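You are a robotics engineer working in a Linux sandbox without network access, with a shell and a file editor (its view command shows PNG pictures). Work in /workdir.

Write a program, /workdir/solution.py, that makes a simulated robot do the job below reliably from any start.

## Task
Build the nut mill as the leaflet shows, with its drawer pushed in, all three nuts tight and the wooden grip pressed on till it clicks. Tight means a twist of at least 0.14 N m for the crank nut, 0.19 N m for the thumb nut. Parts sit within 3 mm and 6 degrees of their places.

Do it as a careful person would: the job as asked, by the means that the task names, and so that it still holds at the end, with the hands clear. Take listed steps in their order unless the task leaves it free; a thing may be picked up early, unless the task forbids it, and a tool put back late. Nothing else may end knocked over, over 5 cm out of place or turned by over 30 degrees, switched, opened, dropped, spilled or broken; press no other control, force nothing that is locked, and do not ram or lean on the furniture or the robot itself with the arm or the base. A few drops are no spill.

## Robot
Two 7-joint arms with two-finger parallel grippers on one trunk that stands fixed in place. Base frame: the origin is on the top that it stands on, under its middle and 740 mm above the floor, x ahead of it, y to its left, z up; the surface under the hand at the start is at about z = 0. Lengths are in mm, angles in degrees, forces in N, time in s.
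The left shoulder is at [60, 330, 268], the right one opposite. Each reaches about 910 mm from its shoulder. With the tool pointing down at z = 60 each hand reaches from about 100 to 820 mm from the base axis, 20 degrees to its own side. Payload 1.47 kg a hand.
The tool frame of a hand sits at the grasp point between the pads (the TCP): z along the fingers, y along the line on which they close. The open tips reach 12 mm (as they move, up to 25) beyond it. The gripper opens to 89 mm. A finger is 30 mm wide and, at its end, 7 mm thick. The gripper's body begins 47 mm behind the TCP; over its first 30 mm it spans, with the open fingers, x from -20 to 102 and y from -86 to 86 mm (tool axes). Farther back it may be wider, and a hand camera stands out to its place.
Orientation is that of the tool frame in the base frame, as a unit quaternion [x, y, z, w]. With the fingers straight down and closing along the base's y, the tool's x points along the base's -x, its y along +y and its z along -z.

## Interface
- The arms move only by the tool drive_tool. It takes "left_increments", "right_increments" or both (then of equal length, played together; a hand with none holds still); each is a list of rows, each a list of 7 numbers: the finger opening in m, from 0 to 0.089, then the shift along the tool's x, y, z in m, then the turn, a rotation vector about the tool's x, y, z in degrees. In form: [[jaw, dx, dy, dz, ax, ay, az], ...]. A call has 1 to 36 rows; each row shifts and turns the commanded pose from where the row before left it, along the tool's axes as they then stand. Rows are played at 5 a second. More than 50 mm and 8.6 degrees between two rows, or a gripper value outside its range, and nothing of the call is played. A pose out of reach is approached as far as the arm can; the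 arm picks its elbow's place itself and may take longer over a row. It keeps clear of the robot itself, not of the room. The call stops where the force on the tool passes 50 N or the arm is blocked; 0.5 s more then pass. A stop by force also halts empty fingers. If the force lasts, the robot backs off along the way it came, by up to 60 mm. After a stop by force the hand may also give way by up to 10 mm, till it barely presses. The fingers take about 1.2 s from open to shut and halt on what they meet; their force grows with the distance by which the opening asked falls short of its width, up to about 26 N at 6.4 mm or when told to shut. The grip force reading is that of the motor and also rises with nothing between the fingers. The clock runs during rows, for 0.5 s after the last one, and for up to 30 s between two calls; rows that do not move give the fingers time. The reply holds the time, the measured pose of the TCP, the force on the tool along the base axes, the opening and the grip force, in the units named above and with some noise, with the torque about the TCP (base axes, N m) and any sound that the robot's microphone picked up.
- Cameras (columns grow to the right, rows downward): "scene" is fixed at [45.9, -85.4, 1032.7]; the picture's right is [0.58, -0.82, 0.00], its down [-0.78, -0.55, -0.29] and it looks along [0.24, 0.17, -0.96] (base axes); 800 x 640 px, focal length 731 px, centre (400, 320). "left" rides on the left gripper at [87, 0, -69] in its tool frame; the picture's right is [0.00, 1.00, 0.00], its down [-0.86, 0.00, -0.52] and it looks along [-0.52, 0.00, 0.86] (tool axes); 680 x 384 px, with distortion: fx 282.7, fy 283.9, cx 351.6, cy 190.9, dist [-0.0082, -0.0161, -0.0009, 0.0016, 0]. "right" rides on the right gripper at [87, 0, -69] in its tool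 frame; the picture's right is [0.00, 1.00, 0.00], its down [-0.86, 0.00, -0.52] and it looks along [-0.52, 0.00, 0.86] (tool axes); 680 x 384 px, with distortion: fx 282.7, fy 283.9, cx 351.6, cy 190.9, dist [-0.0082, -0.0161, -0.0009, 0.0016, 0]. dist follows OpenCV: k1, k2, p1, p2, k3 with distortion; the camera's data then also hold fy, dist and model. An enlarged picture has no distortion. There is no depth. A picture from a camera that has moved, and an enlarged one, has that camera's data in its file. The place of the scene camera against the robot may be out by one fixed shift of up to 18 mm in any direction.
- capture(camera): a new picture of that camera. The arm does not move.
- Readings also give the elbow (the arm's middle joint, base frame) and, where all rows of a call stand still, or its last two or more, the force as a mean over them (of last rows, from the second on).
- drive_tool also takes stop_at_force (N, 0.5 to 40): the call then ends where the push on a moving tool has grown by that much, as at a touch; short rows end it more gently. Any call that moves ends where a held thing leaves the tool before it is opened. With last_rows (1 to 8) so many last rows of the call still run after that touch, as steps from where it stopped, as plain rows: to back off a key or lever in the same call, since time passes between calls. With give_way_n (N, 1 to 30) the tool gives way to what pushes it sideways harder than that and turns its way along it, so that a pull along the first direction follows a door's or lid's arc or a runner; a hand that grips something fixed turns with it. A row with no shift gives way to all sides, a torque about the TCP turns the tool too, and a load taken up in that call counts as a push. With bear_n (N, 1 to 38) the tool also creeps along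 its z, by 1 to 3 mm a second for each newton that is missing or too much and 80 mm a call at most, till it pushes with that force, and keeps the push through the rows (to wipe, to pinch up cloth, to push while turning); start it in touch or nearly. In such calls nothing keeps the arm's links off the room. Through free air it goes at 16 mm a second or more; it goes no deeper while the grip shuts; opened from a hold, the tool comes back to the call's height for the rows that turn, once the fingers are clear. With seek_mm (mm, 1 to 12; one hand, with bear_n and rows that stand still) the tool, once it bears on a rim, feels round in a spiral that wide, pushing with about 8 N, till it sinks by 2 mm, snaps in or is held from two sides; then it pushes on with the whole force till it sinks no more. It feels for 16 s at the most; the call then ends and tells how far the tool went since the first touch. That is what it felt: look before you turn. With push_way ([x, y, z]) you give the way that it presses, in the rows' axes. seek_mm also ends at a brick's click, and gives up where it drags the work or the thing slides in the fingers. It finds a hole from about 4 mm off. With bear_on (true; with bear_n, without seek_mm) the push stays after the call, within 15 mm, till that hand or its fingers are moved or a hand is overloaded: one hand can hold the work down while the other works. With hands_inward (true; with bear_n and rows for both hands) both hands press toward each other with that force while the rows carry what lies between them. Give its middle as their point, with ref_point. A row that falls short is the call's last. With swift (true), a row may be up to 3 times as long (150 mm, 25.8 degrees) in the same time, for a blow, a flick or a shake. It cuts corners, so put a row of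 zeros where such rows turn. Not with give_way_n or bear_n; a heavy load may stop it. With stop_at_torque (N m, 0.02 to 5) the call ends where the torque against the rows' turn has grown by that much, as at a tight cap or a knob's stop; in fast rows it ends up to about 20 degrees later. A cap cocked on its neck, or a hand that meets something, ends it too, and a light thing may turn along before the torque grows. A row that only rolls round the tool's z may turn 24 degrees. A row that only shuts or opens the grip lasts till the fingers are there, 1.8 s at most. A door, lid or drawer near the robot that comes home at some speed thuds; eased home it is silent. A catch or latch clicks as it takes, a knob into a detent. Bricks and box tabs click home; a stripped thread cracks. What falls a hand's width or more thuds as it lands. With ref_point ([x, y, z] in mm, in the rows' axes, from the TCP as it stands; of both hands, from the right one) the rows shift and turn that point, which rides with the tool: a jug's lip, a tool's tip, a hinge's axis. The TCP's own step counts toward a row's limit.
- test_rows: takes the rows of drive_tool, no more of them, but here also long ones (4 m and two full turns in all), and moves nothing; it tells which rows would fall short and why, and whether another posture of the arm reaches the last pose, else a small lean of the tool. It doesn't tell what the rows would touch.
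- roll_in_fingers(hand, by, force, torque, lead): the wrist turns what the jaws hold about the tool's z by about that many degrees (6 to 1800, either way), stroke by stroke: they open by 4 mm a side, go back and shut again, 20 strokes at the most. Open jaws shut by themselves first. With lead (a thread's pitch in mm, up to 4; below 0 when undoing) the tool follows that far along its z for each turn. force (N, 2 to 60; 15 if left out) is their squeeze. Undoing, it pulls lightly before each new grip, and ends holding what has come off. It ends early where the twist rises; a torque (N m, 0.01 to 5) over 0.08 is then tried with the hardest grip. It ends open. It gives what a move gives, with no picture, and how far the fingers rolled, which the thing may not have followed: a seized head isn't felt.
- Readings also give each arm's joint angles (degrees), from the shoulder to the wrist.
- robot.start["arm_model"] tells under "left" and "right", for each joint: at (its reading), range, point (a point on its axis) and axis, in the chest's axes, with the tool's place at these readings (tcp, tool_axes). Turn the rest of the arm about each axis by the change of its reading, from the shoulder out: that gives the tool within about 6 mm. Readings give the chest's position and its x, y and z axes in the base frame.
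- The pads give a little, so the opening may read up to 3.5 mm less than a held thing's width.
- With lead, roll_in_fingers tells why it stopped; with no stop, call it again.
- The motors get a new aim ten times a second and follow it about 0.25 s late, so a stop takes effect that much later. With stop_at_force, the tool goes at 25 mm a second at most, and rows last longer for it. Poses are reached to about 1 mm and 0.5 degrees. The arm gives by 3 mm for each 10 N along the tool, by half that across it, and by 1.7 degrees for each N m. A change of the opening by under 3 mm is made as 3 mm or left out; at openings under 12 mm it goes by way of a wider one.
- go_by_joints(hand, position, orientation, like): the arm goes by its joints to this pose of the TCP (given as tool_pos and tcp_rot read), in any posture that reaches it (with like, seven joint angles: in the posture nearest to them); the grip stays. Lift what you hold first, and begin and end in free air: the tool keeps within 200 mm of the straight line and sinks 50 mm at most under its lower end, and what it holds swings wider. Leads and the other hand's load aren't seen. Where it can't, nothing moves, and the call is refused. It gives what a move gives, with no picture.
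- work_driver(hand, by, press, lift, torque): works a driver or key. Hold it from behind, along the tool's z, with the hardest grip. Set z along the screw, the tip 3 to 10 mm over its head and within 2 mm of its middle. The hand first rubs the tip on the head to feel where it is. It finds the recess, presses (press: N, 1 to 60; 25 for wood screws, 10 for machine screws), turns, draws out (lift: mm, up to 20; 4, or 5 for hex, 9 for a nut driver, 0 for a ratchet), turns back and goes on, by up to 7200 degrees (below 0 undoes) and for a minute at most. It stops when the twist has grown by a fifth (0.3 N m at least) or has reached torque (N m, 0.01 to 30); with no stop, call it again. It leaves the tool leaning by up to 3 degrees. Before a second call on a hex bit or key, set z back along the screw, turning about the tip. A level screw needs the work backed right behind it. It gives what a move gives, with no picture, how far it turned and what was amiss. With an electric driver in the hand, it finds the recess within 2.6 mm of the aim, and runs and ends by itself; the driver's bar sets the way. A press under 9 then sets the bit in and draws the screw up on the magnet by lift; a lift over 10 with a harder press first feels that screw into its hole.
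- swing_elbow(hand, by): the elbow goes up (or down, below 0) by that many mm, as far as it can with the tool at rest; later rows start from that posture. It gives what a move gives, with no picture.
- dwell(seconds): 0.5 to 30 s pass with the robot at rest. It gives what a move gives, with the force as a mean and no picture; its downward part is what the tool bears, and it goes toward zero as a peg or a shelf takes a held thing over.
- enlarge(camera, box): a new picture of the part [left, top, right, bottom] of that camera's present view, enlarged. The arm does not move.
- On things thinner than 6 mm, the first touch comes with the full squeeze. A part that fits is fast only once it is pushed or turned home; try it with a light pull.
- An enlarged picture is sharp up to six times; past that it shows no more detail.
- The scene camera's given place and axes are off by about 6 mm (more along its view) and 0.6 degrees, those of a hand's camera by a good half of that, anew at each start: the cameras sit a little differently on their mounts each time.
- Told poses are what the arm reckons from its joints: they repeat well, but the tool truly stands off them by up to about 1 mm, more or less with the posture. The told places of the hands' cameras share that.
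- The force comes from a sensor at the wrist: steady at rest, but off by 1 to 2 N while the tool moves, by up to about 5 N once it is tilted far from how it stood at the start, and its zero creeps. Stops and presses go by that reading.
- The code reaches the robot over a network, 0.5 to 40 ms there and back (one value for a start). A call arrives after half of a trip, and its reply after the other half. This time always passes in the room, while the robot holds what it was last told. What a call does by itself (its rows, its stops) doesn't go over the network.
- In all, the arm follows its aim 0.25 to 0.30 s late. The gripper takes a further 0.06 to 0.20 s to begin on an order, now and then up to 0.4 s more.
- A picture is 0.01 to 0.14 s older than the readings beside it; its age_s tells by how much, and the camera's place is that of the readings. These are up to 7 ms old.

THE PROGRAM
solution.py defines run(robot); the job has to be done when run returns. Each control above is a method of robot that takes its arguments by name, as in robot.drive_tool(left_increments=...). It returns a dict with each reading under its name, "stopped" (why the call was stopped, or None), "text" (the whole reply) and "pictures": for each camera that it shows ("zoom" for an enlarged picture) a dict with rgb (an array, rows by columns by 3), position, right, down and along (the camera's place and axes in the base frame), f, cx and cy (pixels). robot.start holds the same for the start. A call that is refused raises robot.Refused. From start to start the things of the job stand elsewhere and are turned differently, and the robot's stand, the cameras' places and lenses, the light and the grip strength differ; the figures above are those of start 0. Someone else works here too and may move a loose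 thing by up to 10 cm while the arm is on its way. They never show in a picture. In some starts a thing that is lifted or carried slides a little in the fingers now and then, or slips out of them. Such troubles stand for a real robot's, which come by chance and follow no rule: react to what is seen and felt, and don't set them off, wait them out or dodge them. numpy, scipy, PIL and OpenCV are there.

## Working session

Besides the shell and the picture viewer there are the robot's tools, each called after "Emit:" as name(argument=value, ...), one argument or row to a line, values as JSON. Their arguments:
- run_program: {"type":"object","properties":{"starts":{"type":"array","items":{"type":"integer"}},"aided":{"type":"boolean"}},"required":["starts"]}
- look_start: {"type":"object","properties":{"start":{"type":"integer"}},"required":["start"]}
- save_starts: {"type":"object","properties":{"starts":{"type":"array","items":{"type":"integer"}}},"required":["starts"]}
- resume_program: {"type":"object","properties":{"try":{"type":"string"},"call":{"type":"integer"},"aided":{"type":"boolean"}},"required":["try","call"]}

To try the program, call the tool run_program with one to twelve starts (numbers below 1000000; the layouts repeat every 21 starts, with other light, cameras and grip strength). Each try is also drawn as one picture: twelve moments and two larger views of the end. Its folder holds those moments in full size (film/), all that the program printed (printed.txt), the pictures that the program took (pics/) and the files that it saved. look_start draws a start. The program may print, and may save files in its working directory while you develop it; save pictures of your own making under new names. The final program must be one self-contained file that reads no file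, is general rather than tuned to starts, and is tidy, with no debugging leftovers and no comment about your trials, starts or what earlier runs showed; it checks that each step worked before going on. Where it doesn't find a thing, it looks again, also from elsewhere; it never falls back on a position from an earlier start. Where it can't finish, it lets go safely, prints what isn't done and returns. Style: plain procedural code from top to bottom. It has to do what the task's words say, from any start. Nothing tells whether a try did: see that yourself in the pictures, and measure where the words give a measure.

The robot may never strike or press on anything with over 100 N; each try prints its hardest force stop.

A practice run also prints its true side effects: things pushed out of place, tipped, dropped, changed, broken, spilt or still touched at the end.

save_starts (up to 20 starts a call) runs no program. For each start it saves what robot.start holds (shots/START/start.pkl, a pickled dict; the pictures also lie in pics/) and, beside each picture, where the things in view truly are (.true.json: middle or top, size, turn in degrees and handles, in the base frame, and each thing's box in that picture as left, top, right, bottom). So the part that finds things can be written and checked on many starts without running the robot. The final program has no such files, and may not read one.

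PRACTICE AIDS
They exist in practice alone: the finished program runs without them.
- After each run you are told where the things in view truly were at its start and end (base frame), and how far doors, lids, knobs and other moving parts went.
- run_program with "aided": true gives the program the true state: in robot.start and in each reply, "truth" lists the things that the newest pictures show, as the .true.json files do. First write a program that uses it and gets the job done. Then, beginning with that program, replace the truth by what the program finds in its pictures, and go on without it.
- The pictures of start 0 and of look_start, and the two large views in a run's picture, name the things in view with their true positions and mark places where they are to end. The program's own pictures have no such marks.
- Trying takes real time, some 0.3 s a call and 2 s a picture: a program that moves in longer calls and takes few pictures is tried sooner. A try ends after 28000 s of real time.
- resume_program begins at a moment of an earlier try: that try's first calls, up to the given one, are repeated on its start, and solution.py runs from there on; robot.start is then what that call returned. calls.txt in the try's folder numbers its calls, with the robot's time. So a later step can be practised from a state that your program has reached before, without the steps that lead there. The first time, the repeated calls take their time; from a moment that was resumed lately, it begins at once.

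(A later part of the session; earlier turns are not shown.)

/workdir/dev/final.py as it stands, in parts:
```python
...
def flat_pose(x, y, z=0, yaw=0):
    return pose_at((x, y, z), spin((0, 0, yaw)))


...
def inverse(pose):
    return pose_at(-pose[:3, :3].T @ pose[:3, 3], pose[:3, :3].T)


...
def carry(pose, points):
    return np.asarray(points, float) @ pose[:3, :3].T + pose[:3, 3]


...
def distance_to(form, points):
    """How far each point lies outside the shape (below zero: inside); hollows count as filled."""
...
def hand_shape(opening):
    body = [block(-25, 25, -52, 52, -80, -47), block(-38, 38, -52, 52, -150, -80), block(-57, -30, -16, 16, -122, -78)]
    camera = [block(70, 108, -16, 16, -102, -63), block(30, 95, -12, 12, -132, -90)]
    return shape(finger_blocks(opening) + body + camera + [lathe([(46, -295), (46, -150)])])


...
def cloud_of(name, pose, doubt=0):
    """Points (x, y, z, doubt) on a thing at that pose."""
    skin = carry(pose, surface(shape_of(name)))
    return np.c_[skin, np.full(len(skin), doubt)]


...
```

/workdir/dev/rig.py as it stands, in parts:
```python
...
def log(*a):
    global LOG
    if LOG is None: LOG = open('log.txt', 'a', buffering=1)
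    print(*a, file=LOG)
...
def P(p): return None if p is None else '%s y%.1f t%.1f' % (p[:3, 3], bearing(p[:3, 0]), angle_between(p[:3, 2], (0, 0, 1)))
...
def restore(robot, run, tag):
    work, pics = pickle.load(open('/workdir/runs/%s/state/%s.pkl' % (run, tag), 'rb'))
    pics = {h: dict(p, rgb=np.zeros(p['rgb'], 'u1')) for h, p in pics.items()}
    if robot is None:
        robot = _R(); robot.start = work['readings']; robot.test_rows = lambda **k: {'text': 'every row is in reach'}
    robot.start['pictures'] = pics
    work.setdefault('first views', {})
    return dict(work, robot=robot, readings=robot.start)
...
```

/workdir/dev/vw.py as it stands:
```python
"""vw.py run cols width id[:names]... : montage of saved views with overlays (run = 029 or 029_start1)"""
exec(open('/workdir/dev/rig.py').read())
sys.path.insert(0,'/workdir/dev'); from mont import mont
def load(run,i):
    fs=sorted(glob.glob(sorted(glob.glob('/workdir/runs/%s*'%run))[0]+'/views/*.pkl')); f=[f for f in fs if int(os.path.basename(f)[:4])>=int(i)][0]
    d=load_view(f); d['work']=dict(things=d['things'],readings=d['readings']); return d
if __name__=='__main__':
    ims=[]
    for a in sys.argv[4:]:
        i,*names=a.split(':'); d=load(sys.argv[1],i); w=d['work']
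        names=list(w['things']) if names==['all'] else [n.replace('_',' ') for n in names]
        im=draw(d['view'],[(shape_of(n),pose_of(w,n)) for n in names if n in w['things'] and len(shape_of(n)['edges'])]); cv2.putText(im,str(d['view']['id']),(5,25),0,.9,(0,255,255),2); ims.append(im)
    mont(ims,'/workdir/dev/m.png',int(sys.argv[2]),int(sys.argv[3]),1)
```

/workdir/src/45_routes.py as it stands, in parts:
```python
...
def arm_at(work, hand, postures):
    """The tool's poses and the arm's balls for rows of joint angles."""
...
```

```bash
cd /workdir; cat > dev/t30.py <<'EOF'
exec(open('/workdir/dev/rig.py').read())
import re
work = restore(None,'044_start95','fresh')
print(work['shoulder'])
seen=set()
for f in sorted(glob.glob('/workdir/runs/05[2-5]*/log.txt')):
    for l in open(f):
        if 'refused' in l and 'no way' in l:
            hand=l.split()[1]; a=re.findall(r'\[([^\]]*)\]',l); j0,j1=(np.array(x.split(),float) for x in a[1:3])
            res=[]
            for j in (j0,j1):
                p=arm_at(work,hand,[j])[0][0]; s=work['shoulder'][HANDS[int(p[1,3]<0)]]
                ball=np.array([[s[0]+16.5,s[1],55]]); cone=cloud_of('arm base',flat_pose(*s[:2]))[:,:3]
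                res.append((distance_to(hand_shape(37),carry(inverse(p),ball))[0]-68, distance_to(hand_shape(37),carry(inverse(p),cone)).min()))
            key=(hand,tuple(np.round(p[:3,3]/3)))
            if key not in seen and min(res[0]+res[1])<60:
                seen.add(key); print(f[14:26],hand,P(p),'from ball %.0f cone %.0f'%res[0],'to ball %.0f cone %.0f'%res[1],j1)
EOF
python dev/t30.py | cut -c1-200
```

```text
{'left': array([ 59.8, 330.1, 267.9]), 'right': array([  59.8, -329.9,  267.9])}
052_start126 left [ 165.4 -158.2  223.7] y-84.7 t179.8 from ball 58 cone 63 to ball 153 cone 62 [ 34.6   8.2  45.5 110.6  -6.7  63.7  -1.9]
052_start126 right [240.9  -7.3 289.1] y43.9 t100.0 from ball 278 cone 198 to ball 199 cone 38 [ 58.  -16.7  37.8 177.3  54.6 -62.3  -7. ]
052_start128 left [111.9 242.4  68.6] y-59.9 t143.1 from ball 108 cone 23 to ball -1 cone 17 [ 58.4 -21.6   1.4 169.3   0.3  69.2  -0.6]
052_start128 left [110.9 244.6  68.7] y-60.0 t150.1 from ball 108 cone 23 to ball -2 cone 15 [ 58.8 -33.    1.  174.9   0.3  68.   -0.7]
052_start135 left [250.9 270.5  67.3] y49.9 t179.9 from ball 189 cone 143 to ball 56 cone 75 [-20.1 -57.8  54.8 177.5  53.6  59.3  32.2]
052_start137 left [ 110.9 -240.8   98.3] y60.1 t150.0 from ball 197 cone 183 to ball 7 cone 21 [ 50.3  22.7  33.5 124.4  27.7  14.7 113.7]
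052_start137 left [ 113.1 -235.3  126.4] y60.3 t143.2 from ball 12 cone 25 to ball 28 cone 28 [ 42.8  18.9  41.  126.5  47.5  15.   95.6]
052_start137 left [ 170.7 -245.3   94.3] y73.9 t165.8 from ball 28 cone 46 to ball 30 cone 47 [ 72.4  24.2   5.5 112.4   9.2  31.5 143.7]
052_start141 left [ 91.4 227.1 107.6] y89.5 t119.9 from ball 52 cone 64 to ball 23 cone 19 [  -7.4   36.7   88.4  150.4  -24.9   97.6 -153.9]
052_start141 left [189.8  95.6 249.9] y-89.4 t113.4 from ball 219 cone 74 to ball 168 cone 39 [-47.5 -28.5  41.9 176.2 -99.3 -88.9  22.8]
052_start141 left [355.  212.5 119.7] y-44.0 t113.5 from ball 178 cone 72 to ball 89 cone 23 [  2.3  33.7 -17.6 177.  -55.  -91.1 -19.2]
052_start142 left [113.4 241.2  60.5] y119.9 t119.6 from ball 3 cone 14 to ball -0 cone 17 [  -4.4   19.7   60.3  151.9  -13.2   80.9 -165.6]
052_start143 left [ 200.7 -231.    60. ] y-60.1 t179.9 from ball 239 cone 223 to ball 28 cone 45 [ 66.8  32.8  10.4 101.3  -7.7  46.5  20.8]
052_start143 left [ 198.  -232.4  268.2] y-104.9 t179.4 from ball 28 cone 39 to ball 161 cone 50 [ 26.7  44.9  77.9  80.1 -43.2  89.   -3.7]
053_start11/ right [ 110.7 -242.4   80.5] y59.8 t143.0 from ball 2 cone 19 to ball -0 cone 17 [ 59.8 -24.5   0.  168.8   0.   72.7   0. ]
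053_start11/ right [ 109.1 -245.7   80.3] y59.8 t158.0 from ball 1 cone 19 to ball -1 cone 16 [ 94.7 -63.8 -47.5 177.9 -34.9  84.1  30. ]
053_start11/ right [ 126.  -216.4   79.4] y59.8 t165.0 from ball 47 cone 44 to ball 34 cone 44 [ 24.9 -62.5  47.  177.4  37.8  77.1 -30. ]
053_start11/ right [ 120.  -226.3   80.6] y-120.2 t150.0 from ball 21 cone 7 to ball 19 cone 5 [  89.1  -34.3  -33.8  169.9  -16.4   71.6 -165. ]
053_start11/ right [ 112.  -240.7   77.3] y-120.2 t120.0 from ball 4 cone 20 to ball 3 cone 18 [  -7.9   13.1   65.4  152.6   -8.4   82.9 -170. ]
053_start11/ right [ 110.9 -242.    72.9] y-120.3 t105.0 from ball 4 cone 20 to ball 3 cone 18 [  17.4   28.4   39.   143.   -10.8   91.7 -165. ]
053_start11/ left [ 110.6 -242.3   80.5] y59.8 t143.0 from ball 2 cone 19 to ball -0 cone 17 [ 48.3  26.5  37.2 124.   55.2   9.8  85.5]
053_start11/ left [ 113.1 -238.7   80.5] y59.8 t158.0 from ball 9 cone 27 to ball 7 cone 24 [ 54.6  24.9  28.3 121.1   8.1  20.  131.5]
053_start11/ left [ 120.9 -225.4   79.7] y59.8 t164.9 from ball 18 cone 35 to ball 24 cone 34 [ 57.2  23.9  25.1 119.   -0.3  27.6 139.4]
053_start11/ left [ 122.6 -221.5   79.3] y59.8 t165.0 from ball 30 cone 40 to ball 28 cone 38 [ 56.2  23.5  25.8 119.8  -0.4  27.4 139.2]
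053_start11/ left [ 134.8 -198.5  128.6] y59.7 t165.1 from ball 56 cone 63 to ball 65 cone 63 [ 55.9  13.7  24.1 122.6   7.7  33.9 132.6]
053_start11/ left [ 118.9 -227.9   80.4] y-120.3 t134.9 from ball 33 cone 47 to ball 16 cone 32 [ 10.5  54.5  59.4 126.5 -70.2   2.2  -2.5]
053_start11/ left [ 122.4 -222.6   80.1] y-120.3 t135.0 from ball 24 cone 41 to ball 22 cone 39 [ 13.5  46.6  57.8 133.2 -33.5  -4.6 -32.8]
053_start11/ left [ 120.  -226.9  137.1] y-120.2 t120.0 from ball 113 cone 98 to ball 45 cone 39 [ 67.8  34.5  -9.5 120.9 -75.3 -55.3  29.8]
053_start11/ left [ 124.1 -218.1  173.7] y-120.2 t120.0 from ball 113 cone 98 to ball 74 cone 49 [ 49.6  28.6   9.1 121.8 -84.8 -47.1  34.4]
053_start11/ left [ 124.6 -218.2  204.2] y-120.2 t120.0 from ball 149 cone 123 to ball 96 cone 49 [ 88.1  29.1 -34.4 119.3 -79.7 -63.4  44.4]
053_start11/ left [ 111.5 -240.7   77.4] y-120.3 t120.0 from ball 4 cone 20 to ball 2 cone 18 [ 65.7  44.2  -4.5 118.2 -68.4 -54.7  20.4]
053_start2/l left [111.6 243.1  80.5] y-59.2 t143.0 from ball 2 cone 19 to ball -0 cone 17 [ 59.2 -24.5   0.  168.8  -0.   72.7  -0. ]
053_start2/l left [110.  246.   80.3] y-59.2 t158.1 from ball 0 cone 18 to ball -1 cone 17 [ 94.1 -63.8 -47.5 177.9 -34.9  84.   30. ]
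053_start2/l left [120.2 229.3  80.4] y120.8 t150.0 from ball 19 cone 5 to ball 17 cone 3 [ 30.3 -34.8  33.5 170.3  16.4  71.8 165. ]
053_start2/l left [112.8 241.   77. ] y120.7 t120.1 from ball 3 cone 19 to ball 3 cone 19 [  -8.4   13.1   65.4  152.6   -8.4   82.8 -170. ]
053_start2/l right [111.7 243.6  81. ] y-59.2 t143.0 from ball 2 cone 19 to ball -0 cone 17 [ 48.9  26.4  36.3 123.6  55.3  10.6  84.9]
053_start2/l right [113.6 239.   79.7] y-59.2 t158.1 from ball 8 cone 25 to ball 6 cone 24 [ 54.2  25.2  28.6 120.8   8.   20.4 130.8]
053_start2/l right [121.6 225.5  78.9] y-59.2 t165.1 from ball 18 cone 35 to ball 24 cone 34 [ 65.   22.9  17.1 118.7   6.7  28.1 133.8]
053_start2/l right [123.7 222.2  78.9] y-59.2 t165.0 from ball 29 cone 40 to ball 28 cone 38 [ 64.   22.5  17.8 119.4   6.6  27.9 133.5]
053_start2/l right [136.8 200.6 130.3] y-59.3 t165.0 from ball 56 cone 63 to ball 65 cone 62 [ 55.4  14.   24.4 121.9   7.7  34.5 131.9]
054_start147 left [ 182.2 -292.1   78.7] y51.7 t165.0 from ball 172 cone 157 to ball 13 cone 36 [ 72.8  35.4   3.7  96.   15.1  40.5 116.5]
054_start149 left [112.1 240.   65.3] y119.8 t120.0 from ball 34 cone 32 to ball 0 cone 18 [   2.2   14.1   55.3  152.4   -8.7   80.5 -170.2]
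054_start149 left [119.2 238.5  65.4] y135.1 t120.0 from ball 45 cone 40 to ball -0 cone 18 [  -6.5   14.1   53.4  151.9   -4.8   79.9 -168.8]
054_start149 left [107.9 240.5  95.1] y104.8 t120.2 from ball 0 cone 11 to ball 11 cone 13 [ -17.8   18.7   85.6  152.9  -15.4   88.4 -166.8]
054_start149 right [118.9 238.7  95.6] y135.0 t120.0 from ball 26 cone 38 to ball 11 cone 21 [  28.2   34.9   46.4  120.7   74.7   32.1 -136.6]
054_start149 right [143.2 241.4 130.5] y132.9 t120.1 from ball 26 cone 38 to ball 42 cone 41 [  31.    27.5   40.4  120.2   75.9   37.9 -131.9]
054_start149 right [118.8 240.   98.6] y-45.4 t149.9 from ball 0 cone 19 to ball 7 cone 22 [ 54.7  23.5  25.5 118.2  34.2  28.1  93.5]
054_start149 right [138.3 218.7 158.6] y-45.2 t149.9 from ball 47 cone 54 to ball 65 cone 56 [ 43.7  14.7  32.8 119.9  31.4  36.4  96. ]
054_start149 left [126.7 248.9 106.5] y-73.2 t149.9 from ball 3 cone 7 to ball 9 cone 16 [126.3 -82.3 -66.6 166.  -45.6 111.   43.5]
054_start150 left [399.3 332.7 234.6] y27.7 t98.0 from ball 179 cone 57 to ball 150 cone 56 [ 88.   16.1 -39.8 174.2  74.8 -73.7   9.1]
054_start158 left [ 110.9 -241.4   68.6] y60.0 t150.0 from ball 218 cone 190 to ball 1 cone 18 [ 45.9  28.8  37.6 125.   18.6   9.4 118.7]
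054_start158 left [ 116.  -236.7   65.7] y-135.0 t119.9 from ball 22 cone 36 to ball -1 cone 17 [  19.9   47.3   56.8  121.    65.4   21.4 -136.5]
054_start158 right [ 116.9 -236.7   65.5] y-134.9 t120.0 from ball 46 cone 45 to ball -0 cone 18 [  -7.3   14.6   54.6  151.9   -4.8   79.9 -168.2]
054_start158 right [ 110.8 -240.7   68.6] y60.0 t143.0 from ball 167 cone 23 to ball -0 cone 18 [ 60.5 -21.3  -0.4 169.1  -0.1  69.2   0.2]
054_start158 left [ 118.4 -238.    95.7] y-135.0 t120.0 from ball 39 cone 43 to ball 11 cone 21 [  27.2   35.4   47.6  120.9   74.2   31.4 -136.5]
054_start158 left [ 123.4 -236.6   96.3] y-150.0 t120.1 from ball -0 cone 17 to ball 11 cone 20 [  47.3   33.5   20.9  110.7   65.4   55.2 -133.8]
054_start158 right [ 115.7 -237.1   68.5] y44.9 t142.9 from ball 0 cone 11 to ball -0 cone 18 [ 43.9 -20.4   8.2 168.3   6.7  69.1   1.2]
054_start158 right [ 106.1 -233.3   95.6] y-90.1 t120.0 from ball 1 cone 12 to ball 12 cone 14 [  -7.4   25.6   85.4  152.1  -22.7   91.9 -163.4]
054_start158 left [  99.1 -285.6  109.2] y38.6 t149.5 from ball 1 cone 18 to ball -23 cone -6 [112.1  36.2 -40.7 100.9  65.7  56.8  76. ]
054_start158 left [ 128.3 -219.6  299.4] y59.7 t149.9 from ball 39 cone 49 to ball 180 cone 50 [128.7  -1.8 -51.5 115.2  26.3  46.2 121.6]
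054_start158 left [ 110.  -241.6   68.9] y59.9 t150.0 from ball 63 cone 78 to ball -0 cone 17 [ 45.9  28.8  37.7 125.   18.6   9.4 118.7]
054_start158 right [ 115.5 -237.    68.5] y45.0 t142.9 from ball 48 cone 26 to ball -0 cone 18 [ 44.3 -20.4   7.9 168.3   6.6  69.1   1.3]
054_start158 left [  83.6 -237.4  100.4] y68.3 t146.1 from ball 2 cone 18 to ball -2 cone 8 [ 89.   22.1  -9.8 116.1  57.7  40.5  99.2]
054_start158 left [  82.4 -238.3  105.1] y68.3 t145.8 from ball 2 cone 18 to ball -1 cone 7 [ 87.2  21.6  -7.9 116.   56.8  40.6  99.9]
054_start161 left [172.4 161.5  67.7] y90.0 t179.9 from ball 175 cone 86 to ball 58 cone 60 [ 18.4 -56.8  54.8 177.   53.2  58.6 111.3]
054_start161 left [ 84.  442.1 258.7] y-145.6 t120.0 from ball 141 cone 76 to ball 129 cone 21 [-40.3 -23.   -6.9 144.1 -13.6 118.  169.7]
054_start161 left [ 81.6 435.2 252.4] y-148.8 t129.8 from ball 118 cone 14 to ball 121 cone 14 [-64.5 -33.7  12.6 148.2  -9.4 112.4 156.3]
054_start161 left [-19.3 256.2 320.9] y-153.6 t144.5 from ball 230 cone 50 to ball 188 cone 34 [ 77.9 -51.8  13.4 141.1  17.2 124.9 -62.3]
054_start162 left [ 92.7 226.4 107.9] y90.0 t119.9 from ball 59 cone 69 to ball 24 cone 20 [  -7.8   36.7   88.3  150.2  -24.9   97.7 -154. ]
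054_start163 left [113.9 243.   71.7] y-60.0 t150.0 from ball -1 cone 18 to ball 1 cone 18 [ 57.4 -32.7   2.1 174.1   0.6  68.6  -1.5]
054_start163 left [115.1 240.9  61.7] y120.3 t119.6 from ball 4 cone 15 to ball 1 cone 18 [   7.5   14.4   49.5  151.9   -8.8   80.1 -170.7]
055_start0/l left [ 50.6 218.5 116.7] y101.3 t120.0 from ball 112 cone 98 to ball 31 cone 24 [  -9.3   43.9   89.6  150.   -19.5   95.9 -141.8]
```

```bash
cd /workdir; grep -n "obstacles(" src/5*.py; grep -n "plan \|dragged\|stopped\|changed by\|measure body\|lens" runs/054_start162/log.txt | cut -c1-230 | head -30; ls runs/054_start162/views | sed -n 1,60p | tr '\n' ' '; grep -h "dragged" runs/04[45]*/log.txt runs/05[24]*/log.txt | awk '{print $3}' | sort -n | tr '\n' ' '
```

```text
src/58_survey.py:54:    top, cloud = np.append(points[:, :2].mean(0), points[:, 2].max()), obstacles(work)
9:   lens [   2.3  -37.3 -102.5] [   1.6  -39.2 -102.4] body [328.2 438.2   0. ] y-75.5 t0.0 table [ -50. -710.  740.  915.]
25:   plan [2, 4] to [361.3 471.9  -0. ] y-109.9 t0.0 blockers []
26:   measure body [328.4 438.4   0. ] y-75.6 t0.0 moved [0.2 0.2 0. ] -0.1 score ['0.65']
27:#108 dragged 5.4 t130 [333.  529.3 101.7] h-31 F [-5.7, -9.7, 0.0] op 7.6 cpu65
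28:   measure body [331.8 471.3   0. ] y-91.1 t0.0 moved [-5.   0.6  0. ] -3.8 score ['0.64']
29:   plan [2] to [351.2 504.3   0. ] y-104.2 t0.0 blockers []
30:   measure body [331.8 471.3   0. ] y-91.1 t0.0 moved [-0. -0.  0.] 0.1 score ['0.61']
31:   #122 drive_tool: stopped in row 7 (left hand): the force on the tool passed its limit at 50 N (the readings are from after the stop); the commanded pose is now the measured one
32:#122 dragged 38.3 t149 [337.5 534.2 102.6] h-46 F [0.3, 0.1, 0.4] op 7.6 cpu67
33:   measure body [332.8 476.3   0. ] y-94.1 t0.0 moved [-1.6  0.2  0. ] -0.8 score ['0.62']
34:   plan [] to [332.8 476.3   0. ] y-94.1 t0.0 blockers ['crank']
40:   plan [] to [332.8 476.3   0. ] y-94.1 t0.0 blockers []
45:   measure body [333.2 476.3   0. ] y-94.3 t0.0 moved [ 0.4 -0.   0. ] -0.2 score ['0.56']
50:   measure body [332.9 476.4   0. ] y-94.4 t0.0 moved [-0.3  0.1  0. ] -0.0 score ['0.62']
59:   measure body [332.6 476.4   0. ] y-94.1 t0.0 moved [-0.3  0.   0. ] 0.3 score ['0.60']
69:   measure body [332.8 476.3   0. ] y-94.3 t0.0 moved [ 0.2 -0.1  0. ] -0.2 score ['0.53']
109:   measure body [332.8 476.2   0. ] y-94.5 t0.0 moved [ 0.   0.3 -0. ] -0.2 score ['0.30']
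137:   #457 roll_in_fingers: stopped: the twist at the wrist rose to the torque asked for
164:   #547 roll_in_fingers: stopped: the twist at the wrist rose to the torque asked for
223:   #742 roll_in_fingers: stopped: the twist at the wrist rose to the torque asked for
0005w.pkl 0010w.pkl 0016w.pkl 0022w.pkl 0028w.pkl 0034w.pkl 0040w.pkl 0046w.pkl 0054w.pkl 0060w.pkl 0066w.pkl 0072w.pkl 0078w.pkl 0084w.pkl 0087.pkl 0089.pkl 0091.pkl 0093.pkl 0095.pkl 0097.pkl 0102.pkl 0111.pkl 0114.pkl 0125.pkl 0131.pkl 0142.pkl 0150.pkl 0160.pkl 0169.pkl 0175.pkl 0179.pkl 0186.pkl 0198.pkl 0199.pkl 0206.pkl 0210.pkl 0216.pkl 0219.pkl 0228.pkl 0233.pkl 0241.pkl 0247.pkl 0250.pkl 0259.pkl 0265.pkl 0274.pkl 0280.pkl 0283.pkl 0292.pkl 0298.pkl 0308.pkl 0313.pkl 0316.pkl 0325.pkl 0330.pkl 0338.pkl 0343.pkl 0346.pkl 0355.pkl 0362.pkl 2.0 2.0 2.3 2.4 2.7 2.7 2.8 2.8 3.1 3.3 3.4 3.4 3.5 3.5 3.5 3.6 3.6 3.6 3.9 3.9 4.1 4.1 4.1 4.2 4.3 4.5 4.6 4.7 4.8 4.9 5.0 5.0 5.1 5.2 5.2 5.3 5.3 5.4 5.4 5.5 5.7 5.8 5.9 6.0 6.6 7.0 7.2 16.4 22.7 25.8 38.3 41.7 42.1 
```

```bash
cd /workdir; python dev/vw.py 054_start162 2 700 114:body 125:body 54:body 60:body; grep -n "dragged \(16\|2[0-9]\|4[0-9]\)\.[0-9]" -B3 -A1 runs/04[45]*/log.txt runs/05[24]*/log.txt | cut -c1-220
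```

```text
runs/044_start99/log.txt-29-   plan [2] to [351.2 504.    0. ] y-102.0 t0.0 blockers []
runs/044_start99/log.txt-30-   measure body [333.3 470.3   0. ] y-88.9 t0.0 moved [0.2 0.  0. ] 0.0 score ['0.63']
runs/044_start99/log.txt-31-   #119 drive_tool: stopped in row 4 (left hand): the force on the tool passed its limit at 50 N (the readings are from after the stop); the commanded pose is now the measured one
runs/044_start99/log.txt:32:#119 dragged 42.1 t146 [333.9 530.7 104.3] h-44 F [0.1, 0.8, -0.2] op 7.7 cpu74
runs/044_start99/log.txt-33-   measure body [333.2 472.4   0. ] y-90.2 t0.0 moved [-1.1 -0.  -0. ] -0.3 score ['0.64']
runs/044_start99/log.txt-34-   plan [2] to [352.  505.7   0. ] y-103.3 t0.0 blockers []
runs/044_start99/log.txt-35-   measure body [333.3 472.7   0. ] y-90.1 t0.0 moved [0.1 0.3 0. ] 0.1 score ['0.62']
runs/044_start99/log.txt-36-   #129 drive_tool: stopped in row 7 (left hand): the force on the tool changed by as much as was asked; the commanded pose now lies on the row's line, as far along as the tool got
runs/044_start99/log.txt:37:#129 dragged 25.8 t161 [346.  545.4 103.5] h-45 F [4.8, 6.3, -0.2] op 7.7 cpu76
runs/044_start99/log.txt-38-   measure body [338.5 487.4   0. ] y-97.1 t0.0 moved [-2.3  0.7  0. ] -0.9 score ['0.61']
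--
runs/045_start112/log.txt-29-   plan [9, 9] to [264.7 534.3  -0. ] y155.8 t0.0 blockers []
runs/045_start112/log.txt-30-   measure body [263.6 488.4   0. ] y-161.5 t0.0 moved [0.2 0.2 0. ] 0.1 score ['0.72']
runs/045_start112/log.txt-31-   #116 drive_tool: stopped in row 15 (left hand): the force on the tool changed by as much as was asked; the commanded pose now lies on the row's line, as far along as the tool got
runs/045_start112/log.txt:32:#116 dragged 16.4 t135 [201.5 497.8 103.6] h9 F [-4.7, 5.1, 0.0] op 7.6 cpu62
runs/045_start112/log.txt-33-   measure body [258.4 505.    0. ] y-173.1 t0.0 moved [-3.8  1.8  0. ] 2.0 score ['0.71']
runs/045_start112/log.txt-34-   plan [9, 1] to [296.3 538.3   0. ] y178.6 t0.0 blockers []
runs/045_start112/log.txt-35-   measure body [258.6 505.2   0. ] y-173.0 t0.0 moved [0.2 0.2 0. ] 0.1 score ['0.72']
runs/045_start112/log.txt-36-   #126 drive_tool: stopped in row 12 (left hand): the force on the tool changed by as much as was asked; the commanded pose now lies on the row's line, as far along as the tool got
runs/045_start112/log.txt:37:#126 dragged 22.7 t151 [199.8 520.6 103. ] h-3 F [-4.8, 5.7, -0.2] op 7.6 cpu62
runs/045_start112/log.txt-38-   measure body [257.1 518.9   0. ] y178.2 t0.0 moved [-3.   2.1  0. ] 1.8 score ['0.67']
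runs/045_start112/log.txt-39-   plan [9] to [261.6 542.   -0. ] y156.8 t0.0 blockers []
runs/045_start112/log.txt-40-   measure body [257.  518.9   0. ] y178.3 t0.0 moved [-0. -0.  0.] 0.2 score ['0.68']
runs/045_start112/log.txt-41-   #137 drive_tool: stopped in row 5 (left hand): the force on the tool changed by as much as was asked; the commanded pose now lies on the row's line, as far along as the tool got
runs/045_start112/log.txt:42:#137 dragged 41.7 t166 [198.5 524.1 103.9] h-12 F [-5.2, 5.4, 0.1] op 7.6 cpu63
runs/045_start112/log.txt-43-   measure body [256.5 520.9   0. ] y176.8 t0.0 moved [-1.2  0.3  0. ] 0.1 score ['0.67']
```

View /workdir/dev/m.png

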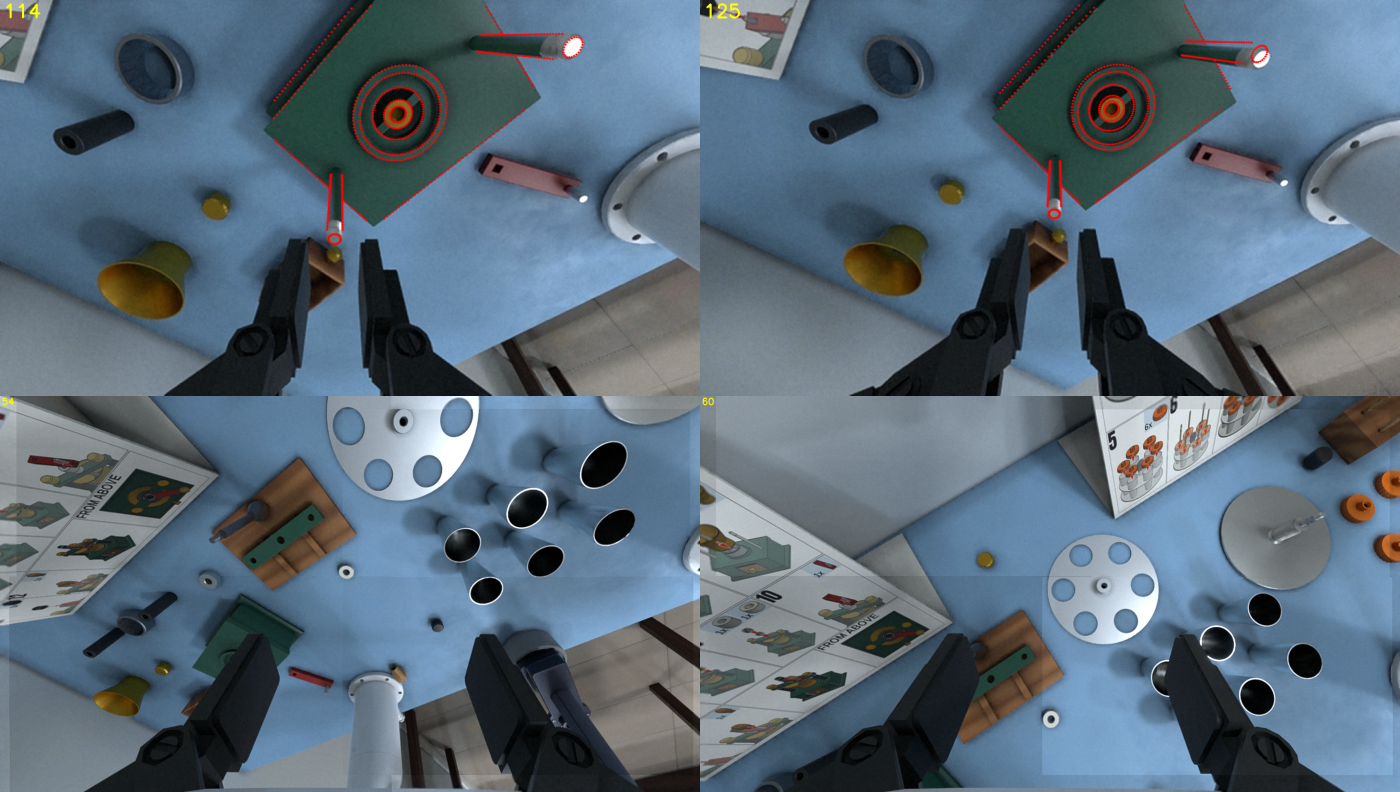

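```bash
cd /workdir; for r in runs/054_start*; do echo $r; sed -n '/STEP point_crank/,$p' $r/log.txt | grep "crank \|turned\|MISHAP" | cut -c1-110; grep "measure body" $r/log.txt | tail -1 | cut -c1-70; done
```

```text
runs/054_start147
STEP point_crank 931 MB 318
   crank [353.2  52.  158.5] y63.8 t6.0 off [1.  2.1 0. ] 0.52
#939 turned -119 t1690 [393.7 -13.9 214.3] h-30 F [-0.2, 1.5, -1.6] op 25.5 cpu197
   crank [352.3  49.  158.5] y-54.6 t6.0 off [ 0.1 -1.   0. ] 0.52
   measure body [352.8  50.9   0. ] y-10.6 t0.0 moved [ 0.1  0.1 -0. ]
runs/054_start148
STEP point_crank 1290 MB 320
   crank [398.9  69.6 158.5] y47.9 t6.0 off [ 1.2  1.8 -0. ] 0.59
#1299 turned 177 t2016 [344.4  13.3 212.5] h-30 F [0.8, 1.8, -0.3] op 25.6 cpu206
   crank [397.8  67.8 158.5] y-138.1 t0.1 off [ 0.1 -0.  -0. ] 0.43
#1308 turned 4 t2028 [344.2  14.2 213.8] h-45 F [-0.8, -0.2, -1.7] op 25.2 cpu207
   crank [398.7  67.8 158.5] y-136.7 t0.1 off [ 1.  0. -0.] 0.56
   measure body [400.6  69.3   0. ] y-89.6 t0.0 moved [-0.2 -0.2  0. ]
runs/054_start149
STEP point_crank 1287 MB 337
   crank [388.8 447.  158.5] y-128.3 t0.3 off [ 0.  -1.3 -0. ] 0.58
#1295 turned 5 t2144 [347.1 384.3 214.2] h16 F [-1.0, 2.1, -0.8] op 25.6 cpu288
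   crank [389.7 446.2 158.5] y-125.7 t0.1 off [ 0.9 -2.   0. ] 0.55
   measure body [389.7 449.1   0. ] y-78.0 t0.0 moved [-0.3  0.7 -0. ]
runs/054_start150
STEP point_crank 1209 MB 318
   crank [480.8 374.1 158.5] y-152.3 t0.2 off [ 0.1 -0.  -0. ] 0.70
#1217 turned 102 t2055 [530.7 311.9 216.4] h-0 F [1.9, -4.8, 2.2] op 24.8 cpu370
   crank [482.8 374.1 158.5] y-57.8 t6.0 off [2.1 0.  0. ] 0.28
#1226 turned 6 t2069 [528.8 315.2 214.6] h-0 F [1.1, -2.7, 0.5] op 25.2 cpu371
   crank [483.  375.2 158.5] y-52.3 t0.1 off [ 2.2  1.1 -0. ] 0.59
   measure body [483.6 375.8  -0. ] y-5.3 t0.0 moved [-0.6 -0.3  0. ] 
runs/054_start156
STEP point_crank 971 MB 324
   crank [444.8 172.6 158.5] y-130.3 t0.3 off [ 1.1  1.9 -0. ] 0.62
   measure body [445.4 172.3   0. ] y-83.9 t0.0 moved [ 0.1 -0.9  0. ]
runs/054_start158
   measure body [400.9  73.6   0. ] y-109.6 t0.0 moved [ 0.7 -0.1  0. 
runs/054_start161
STEP point_crank 1271 MB 338
   crank [347.5 468.  158.5] y-98.0 t0.1 off [0.9 0.9 0. ] 0.48
#1279 turned -135 t1983 [300.3 527.9 214.4] h30 F [-1.6, 0.7, 0.6] op 25.6 cpu258
   crank [346.6 469.2 158.5] y136.1 t6.0 off [ 0.   2.1 -0. ] 0.22
#1288 turned -8 t1994 [299.8 527.4 213.5] h45 F [-2.3, 1.6, 0.5] op 25.9 cpu259
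   crank [346.6 469.1 158.5] y129.5 t0.1 off [ 0.  2. -0.] 0.55
   measure body [346.  468.6   0. ] y172.3 t0.0 moved [ 0.8  1.  -0. ]
runs/054_start162
STEP point_crank 845 MB 270
   crank [333.1 476.1 158.5] y-143.9 t0.1 off [1.9 0.8 0. ] 0.56
#853 turned 4 t1536 [273.5 426.4 214.4] h30 F [0.5, 0.5, -2.0] op 25.6 cpu137
   crank [331.9 475.1 158.6] y-140.2 t0.2 off [ 0.7 -0.1  0.1] 0.73
   measure body [332.8 476.2   0. ] y-94.5 t0.0 moved [ 0.   0.3 -0. ]
runs/054_start163
STEP point_crank 1324 MB 341
   crank [384.8 337.7 158.5] y-93.7 t6.0 off [-1.1  1.   0. ] 0.52
#1333 turned 177 t2122 [398.5 414.2 218.1] h0 F [1.7, 3.9, 3.0] op 25.6 cpu264
   crank [385.  338.7 158.5] y78.2 t6.0 off [-0.9  2.  -0. ] 0.43
#1342 turned 3 t2134 [395.9 412.2 214.6] h15 F [0.6, 2.4, 0.0] op 24.8 cpu265
   crank [385.  338.7 158.5] y78.0 t0.2 off [-0.9  2.   0. ] 0.78
#1351 turned 3 t2146 [396.4 411.7 214.7] h15 F [0.7, 2.5, -0.5] op 24.8 cpu266
   crank [385.2 338.7 158.5] y78.5 t0.2 off [-0.7  2.  -0. ] 0.78
#1360 turned 3 t2158 [396.  411.8 214.2] h15 F [0.3, 0.7, -1.3] op 25.2 cpu267
   crank [385.2 338.7 158.5] y78.5 t0.2 off [-0.8  2.  -0. ] 0.79
#1369 turned 3 t2170 [396.8 411.9 213.8] h15 F [0.6, 1.5, -0.2] op 25.2 cpu268
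   crank [385.1 338.7 158.5] y78.1 t0.2 off [-0.8  2.  -0. ] 0.77
MISHAP the crank does not stay where it is turned to
STEP point_crank 1454 MB 341
   crank [384.8 337.7 158.5] y78.0 t0.2 off [-0.9  1.  -0. ] 0.76
#1462 turned 3 t2237 [395.1 412.1 214.3] h15 F [0.9, 2.7, 1.0] op 25.2 cpu279
   crank [385.5 338.7 158.5] y79.6 t0.0 off [-0.2  2.1  0. ] 0.79
#1471 turned 2 t2249 [395.9 411.7 214.2] h15 F [0.7, 2.7, 0.2] op 25.2 cpu280
   crank [384.9 338.6 158.4] y78.5 t0.2 off [-0.7  1.9 -0.1] 0.75
#1480 turned 3 t2261 [396.4 411.7 213.8] h15 F [0.2, 2.3, -0.5] op 25.2 cpu281
   crank [384.9 337.6 158.5] y78.2 t0.2 off [-0.7  0.9 -0. ] 0.75
#1489 turned 3 t2273 [395.6 411.8 213.9] h15 F [0.7, 1.9, -0.3] op 25.2 cpu281
   crank [385.5 338.7 158.5] y79.4 t0.1 off [-0.1  2.   0. ] 0.79
#1498 turned 2 t2285 [396.5 411.1 214.4] h15 F [0.3, 0.7, -1.0] op 25.6 cpu282
   crank [384.9 338.6 158.5] y78.3 t0.2 off [-0.7  1.9 -0. ] 0.74
MISHAP the crank does not stay where it is turned to
STEP point_crank 1580 MB 341
   crank [384.9 338.3 158.5] y78.4 t0.2 off [-0.7  1.9 -0. ] 0.77
#1588 turned 3 t2344 [396.1 411.9 214. ] h15 F [0.9, 2.9, 0.6] op 25.6 cpu293
   crank [385.5 338.4 158.5] y79.5 t0.1 off [-0.1  2.   0. ] 0.76
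#1597 turned 2 t2355 [396.8 412.4 214.8] h15 F [1.3, 6.7, 3.2] op 25.6 cpu294
   crank [384.8 337.3 158.5] y78.3 t0.1 off [-0.8  0.9 -0. ] 0.72
#1606 turned 3 t2367 [395.5 411.8 214.3] h15 F [1.0, 3.1, -0.8] op 25.6 cpu295
   crank [385.4 338.4 158.5] y79.5 t0.0 off [-0.2  2.   0. ] 0.76
#1615 turned 2 t2378 [395.9 411.9 214. ] h15 F [0.1, 1.3, -2.0] op 26.0 cpu295
   crank [384.7 338.4 158.5] y78.6 t0.1 off [-0.9  2.   0. ] 0.77
#1624 turned 3 t2390 [396.  411.6 214. ] h15 F [0.9, 2.7, -0.8] op 26.0 cpu296
   crank [384.8 338.3 158.5] y78.7 t0.1 off [-0.8  2.  -0. ] 0.74
   measure body [385.7 339.4   0. ] y127.1 t0.0 moved [ 0.9 -0.6  0. ]
runs/054_start164
STEP point_crank 1109 MB 324
   crank [324.4  80.1 158.5] y51.4 t0.1 off [1.9 1.1 0. ] 0.70
#1117 turned -133 t1932 [332.5   3.8 212.5] h-15 F [0.9, 3.9, -3.2] op 26.0 cpu280
   crank [323.6  79.  158.5] y-82.7 t0.1 off [1.1 0.  0. ] 0.61
   measure body [323.6  80.2   0. ] y-36.7 t0.0 moved [-0.3 -0.2  0. ]
runs/054_start166
STEP point_crank 881 MB 275
   crank [380.2 259.5 158.5] y-116.0 t0.1 off [ 0.9 -2.   0. ] 0.60
#890 turned 172 t1613 [421.3 325.4 214.6] h-15 F [-0.2, 0.1, -1.1] op 26.0 cpu137
   crank [381.2 261.5 158.5] y54.0 t6.0 off [1.9 0.  0. ] 0.41
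#899 turned 4 t1626 [420.9 324.9 214.2] h-0 F [0.4, 0.8, -0.3] op 26.0 cpu138
   crank [381.3 261.5 158.5] y55.4 t6.0 off [ 2. -0. -0.] 0.61
#908 turned 3 t1637 [420.8 324.9 214.2] h0 F [0.0, 0.0, -1.4] op 26.0 cpu139
   crank [381.4 262.4 158.5] y54.3 t0.2 off [ 2.1  0.9 -0. ] 0.77
#917 turned 3 t1650 [420.7 325.  214.6] h-0 F [0.0, 0.9, -1.9] op 26.0 cpu140
   crank [381.4 262.4 158.5] y55.9 t6.0 off [ 2.1  0.9 -0. ] 0.59
   measure body [380.7 261.4   0. ] y101.9 t0.0 moved [0.5 0.1 0. ] -0
```

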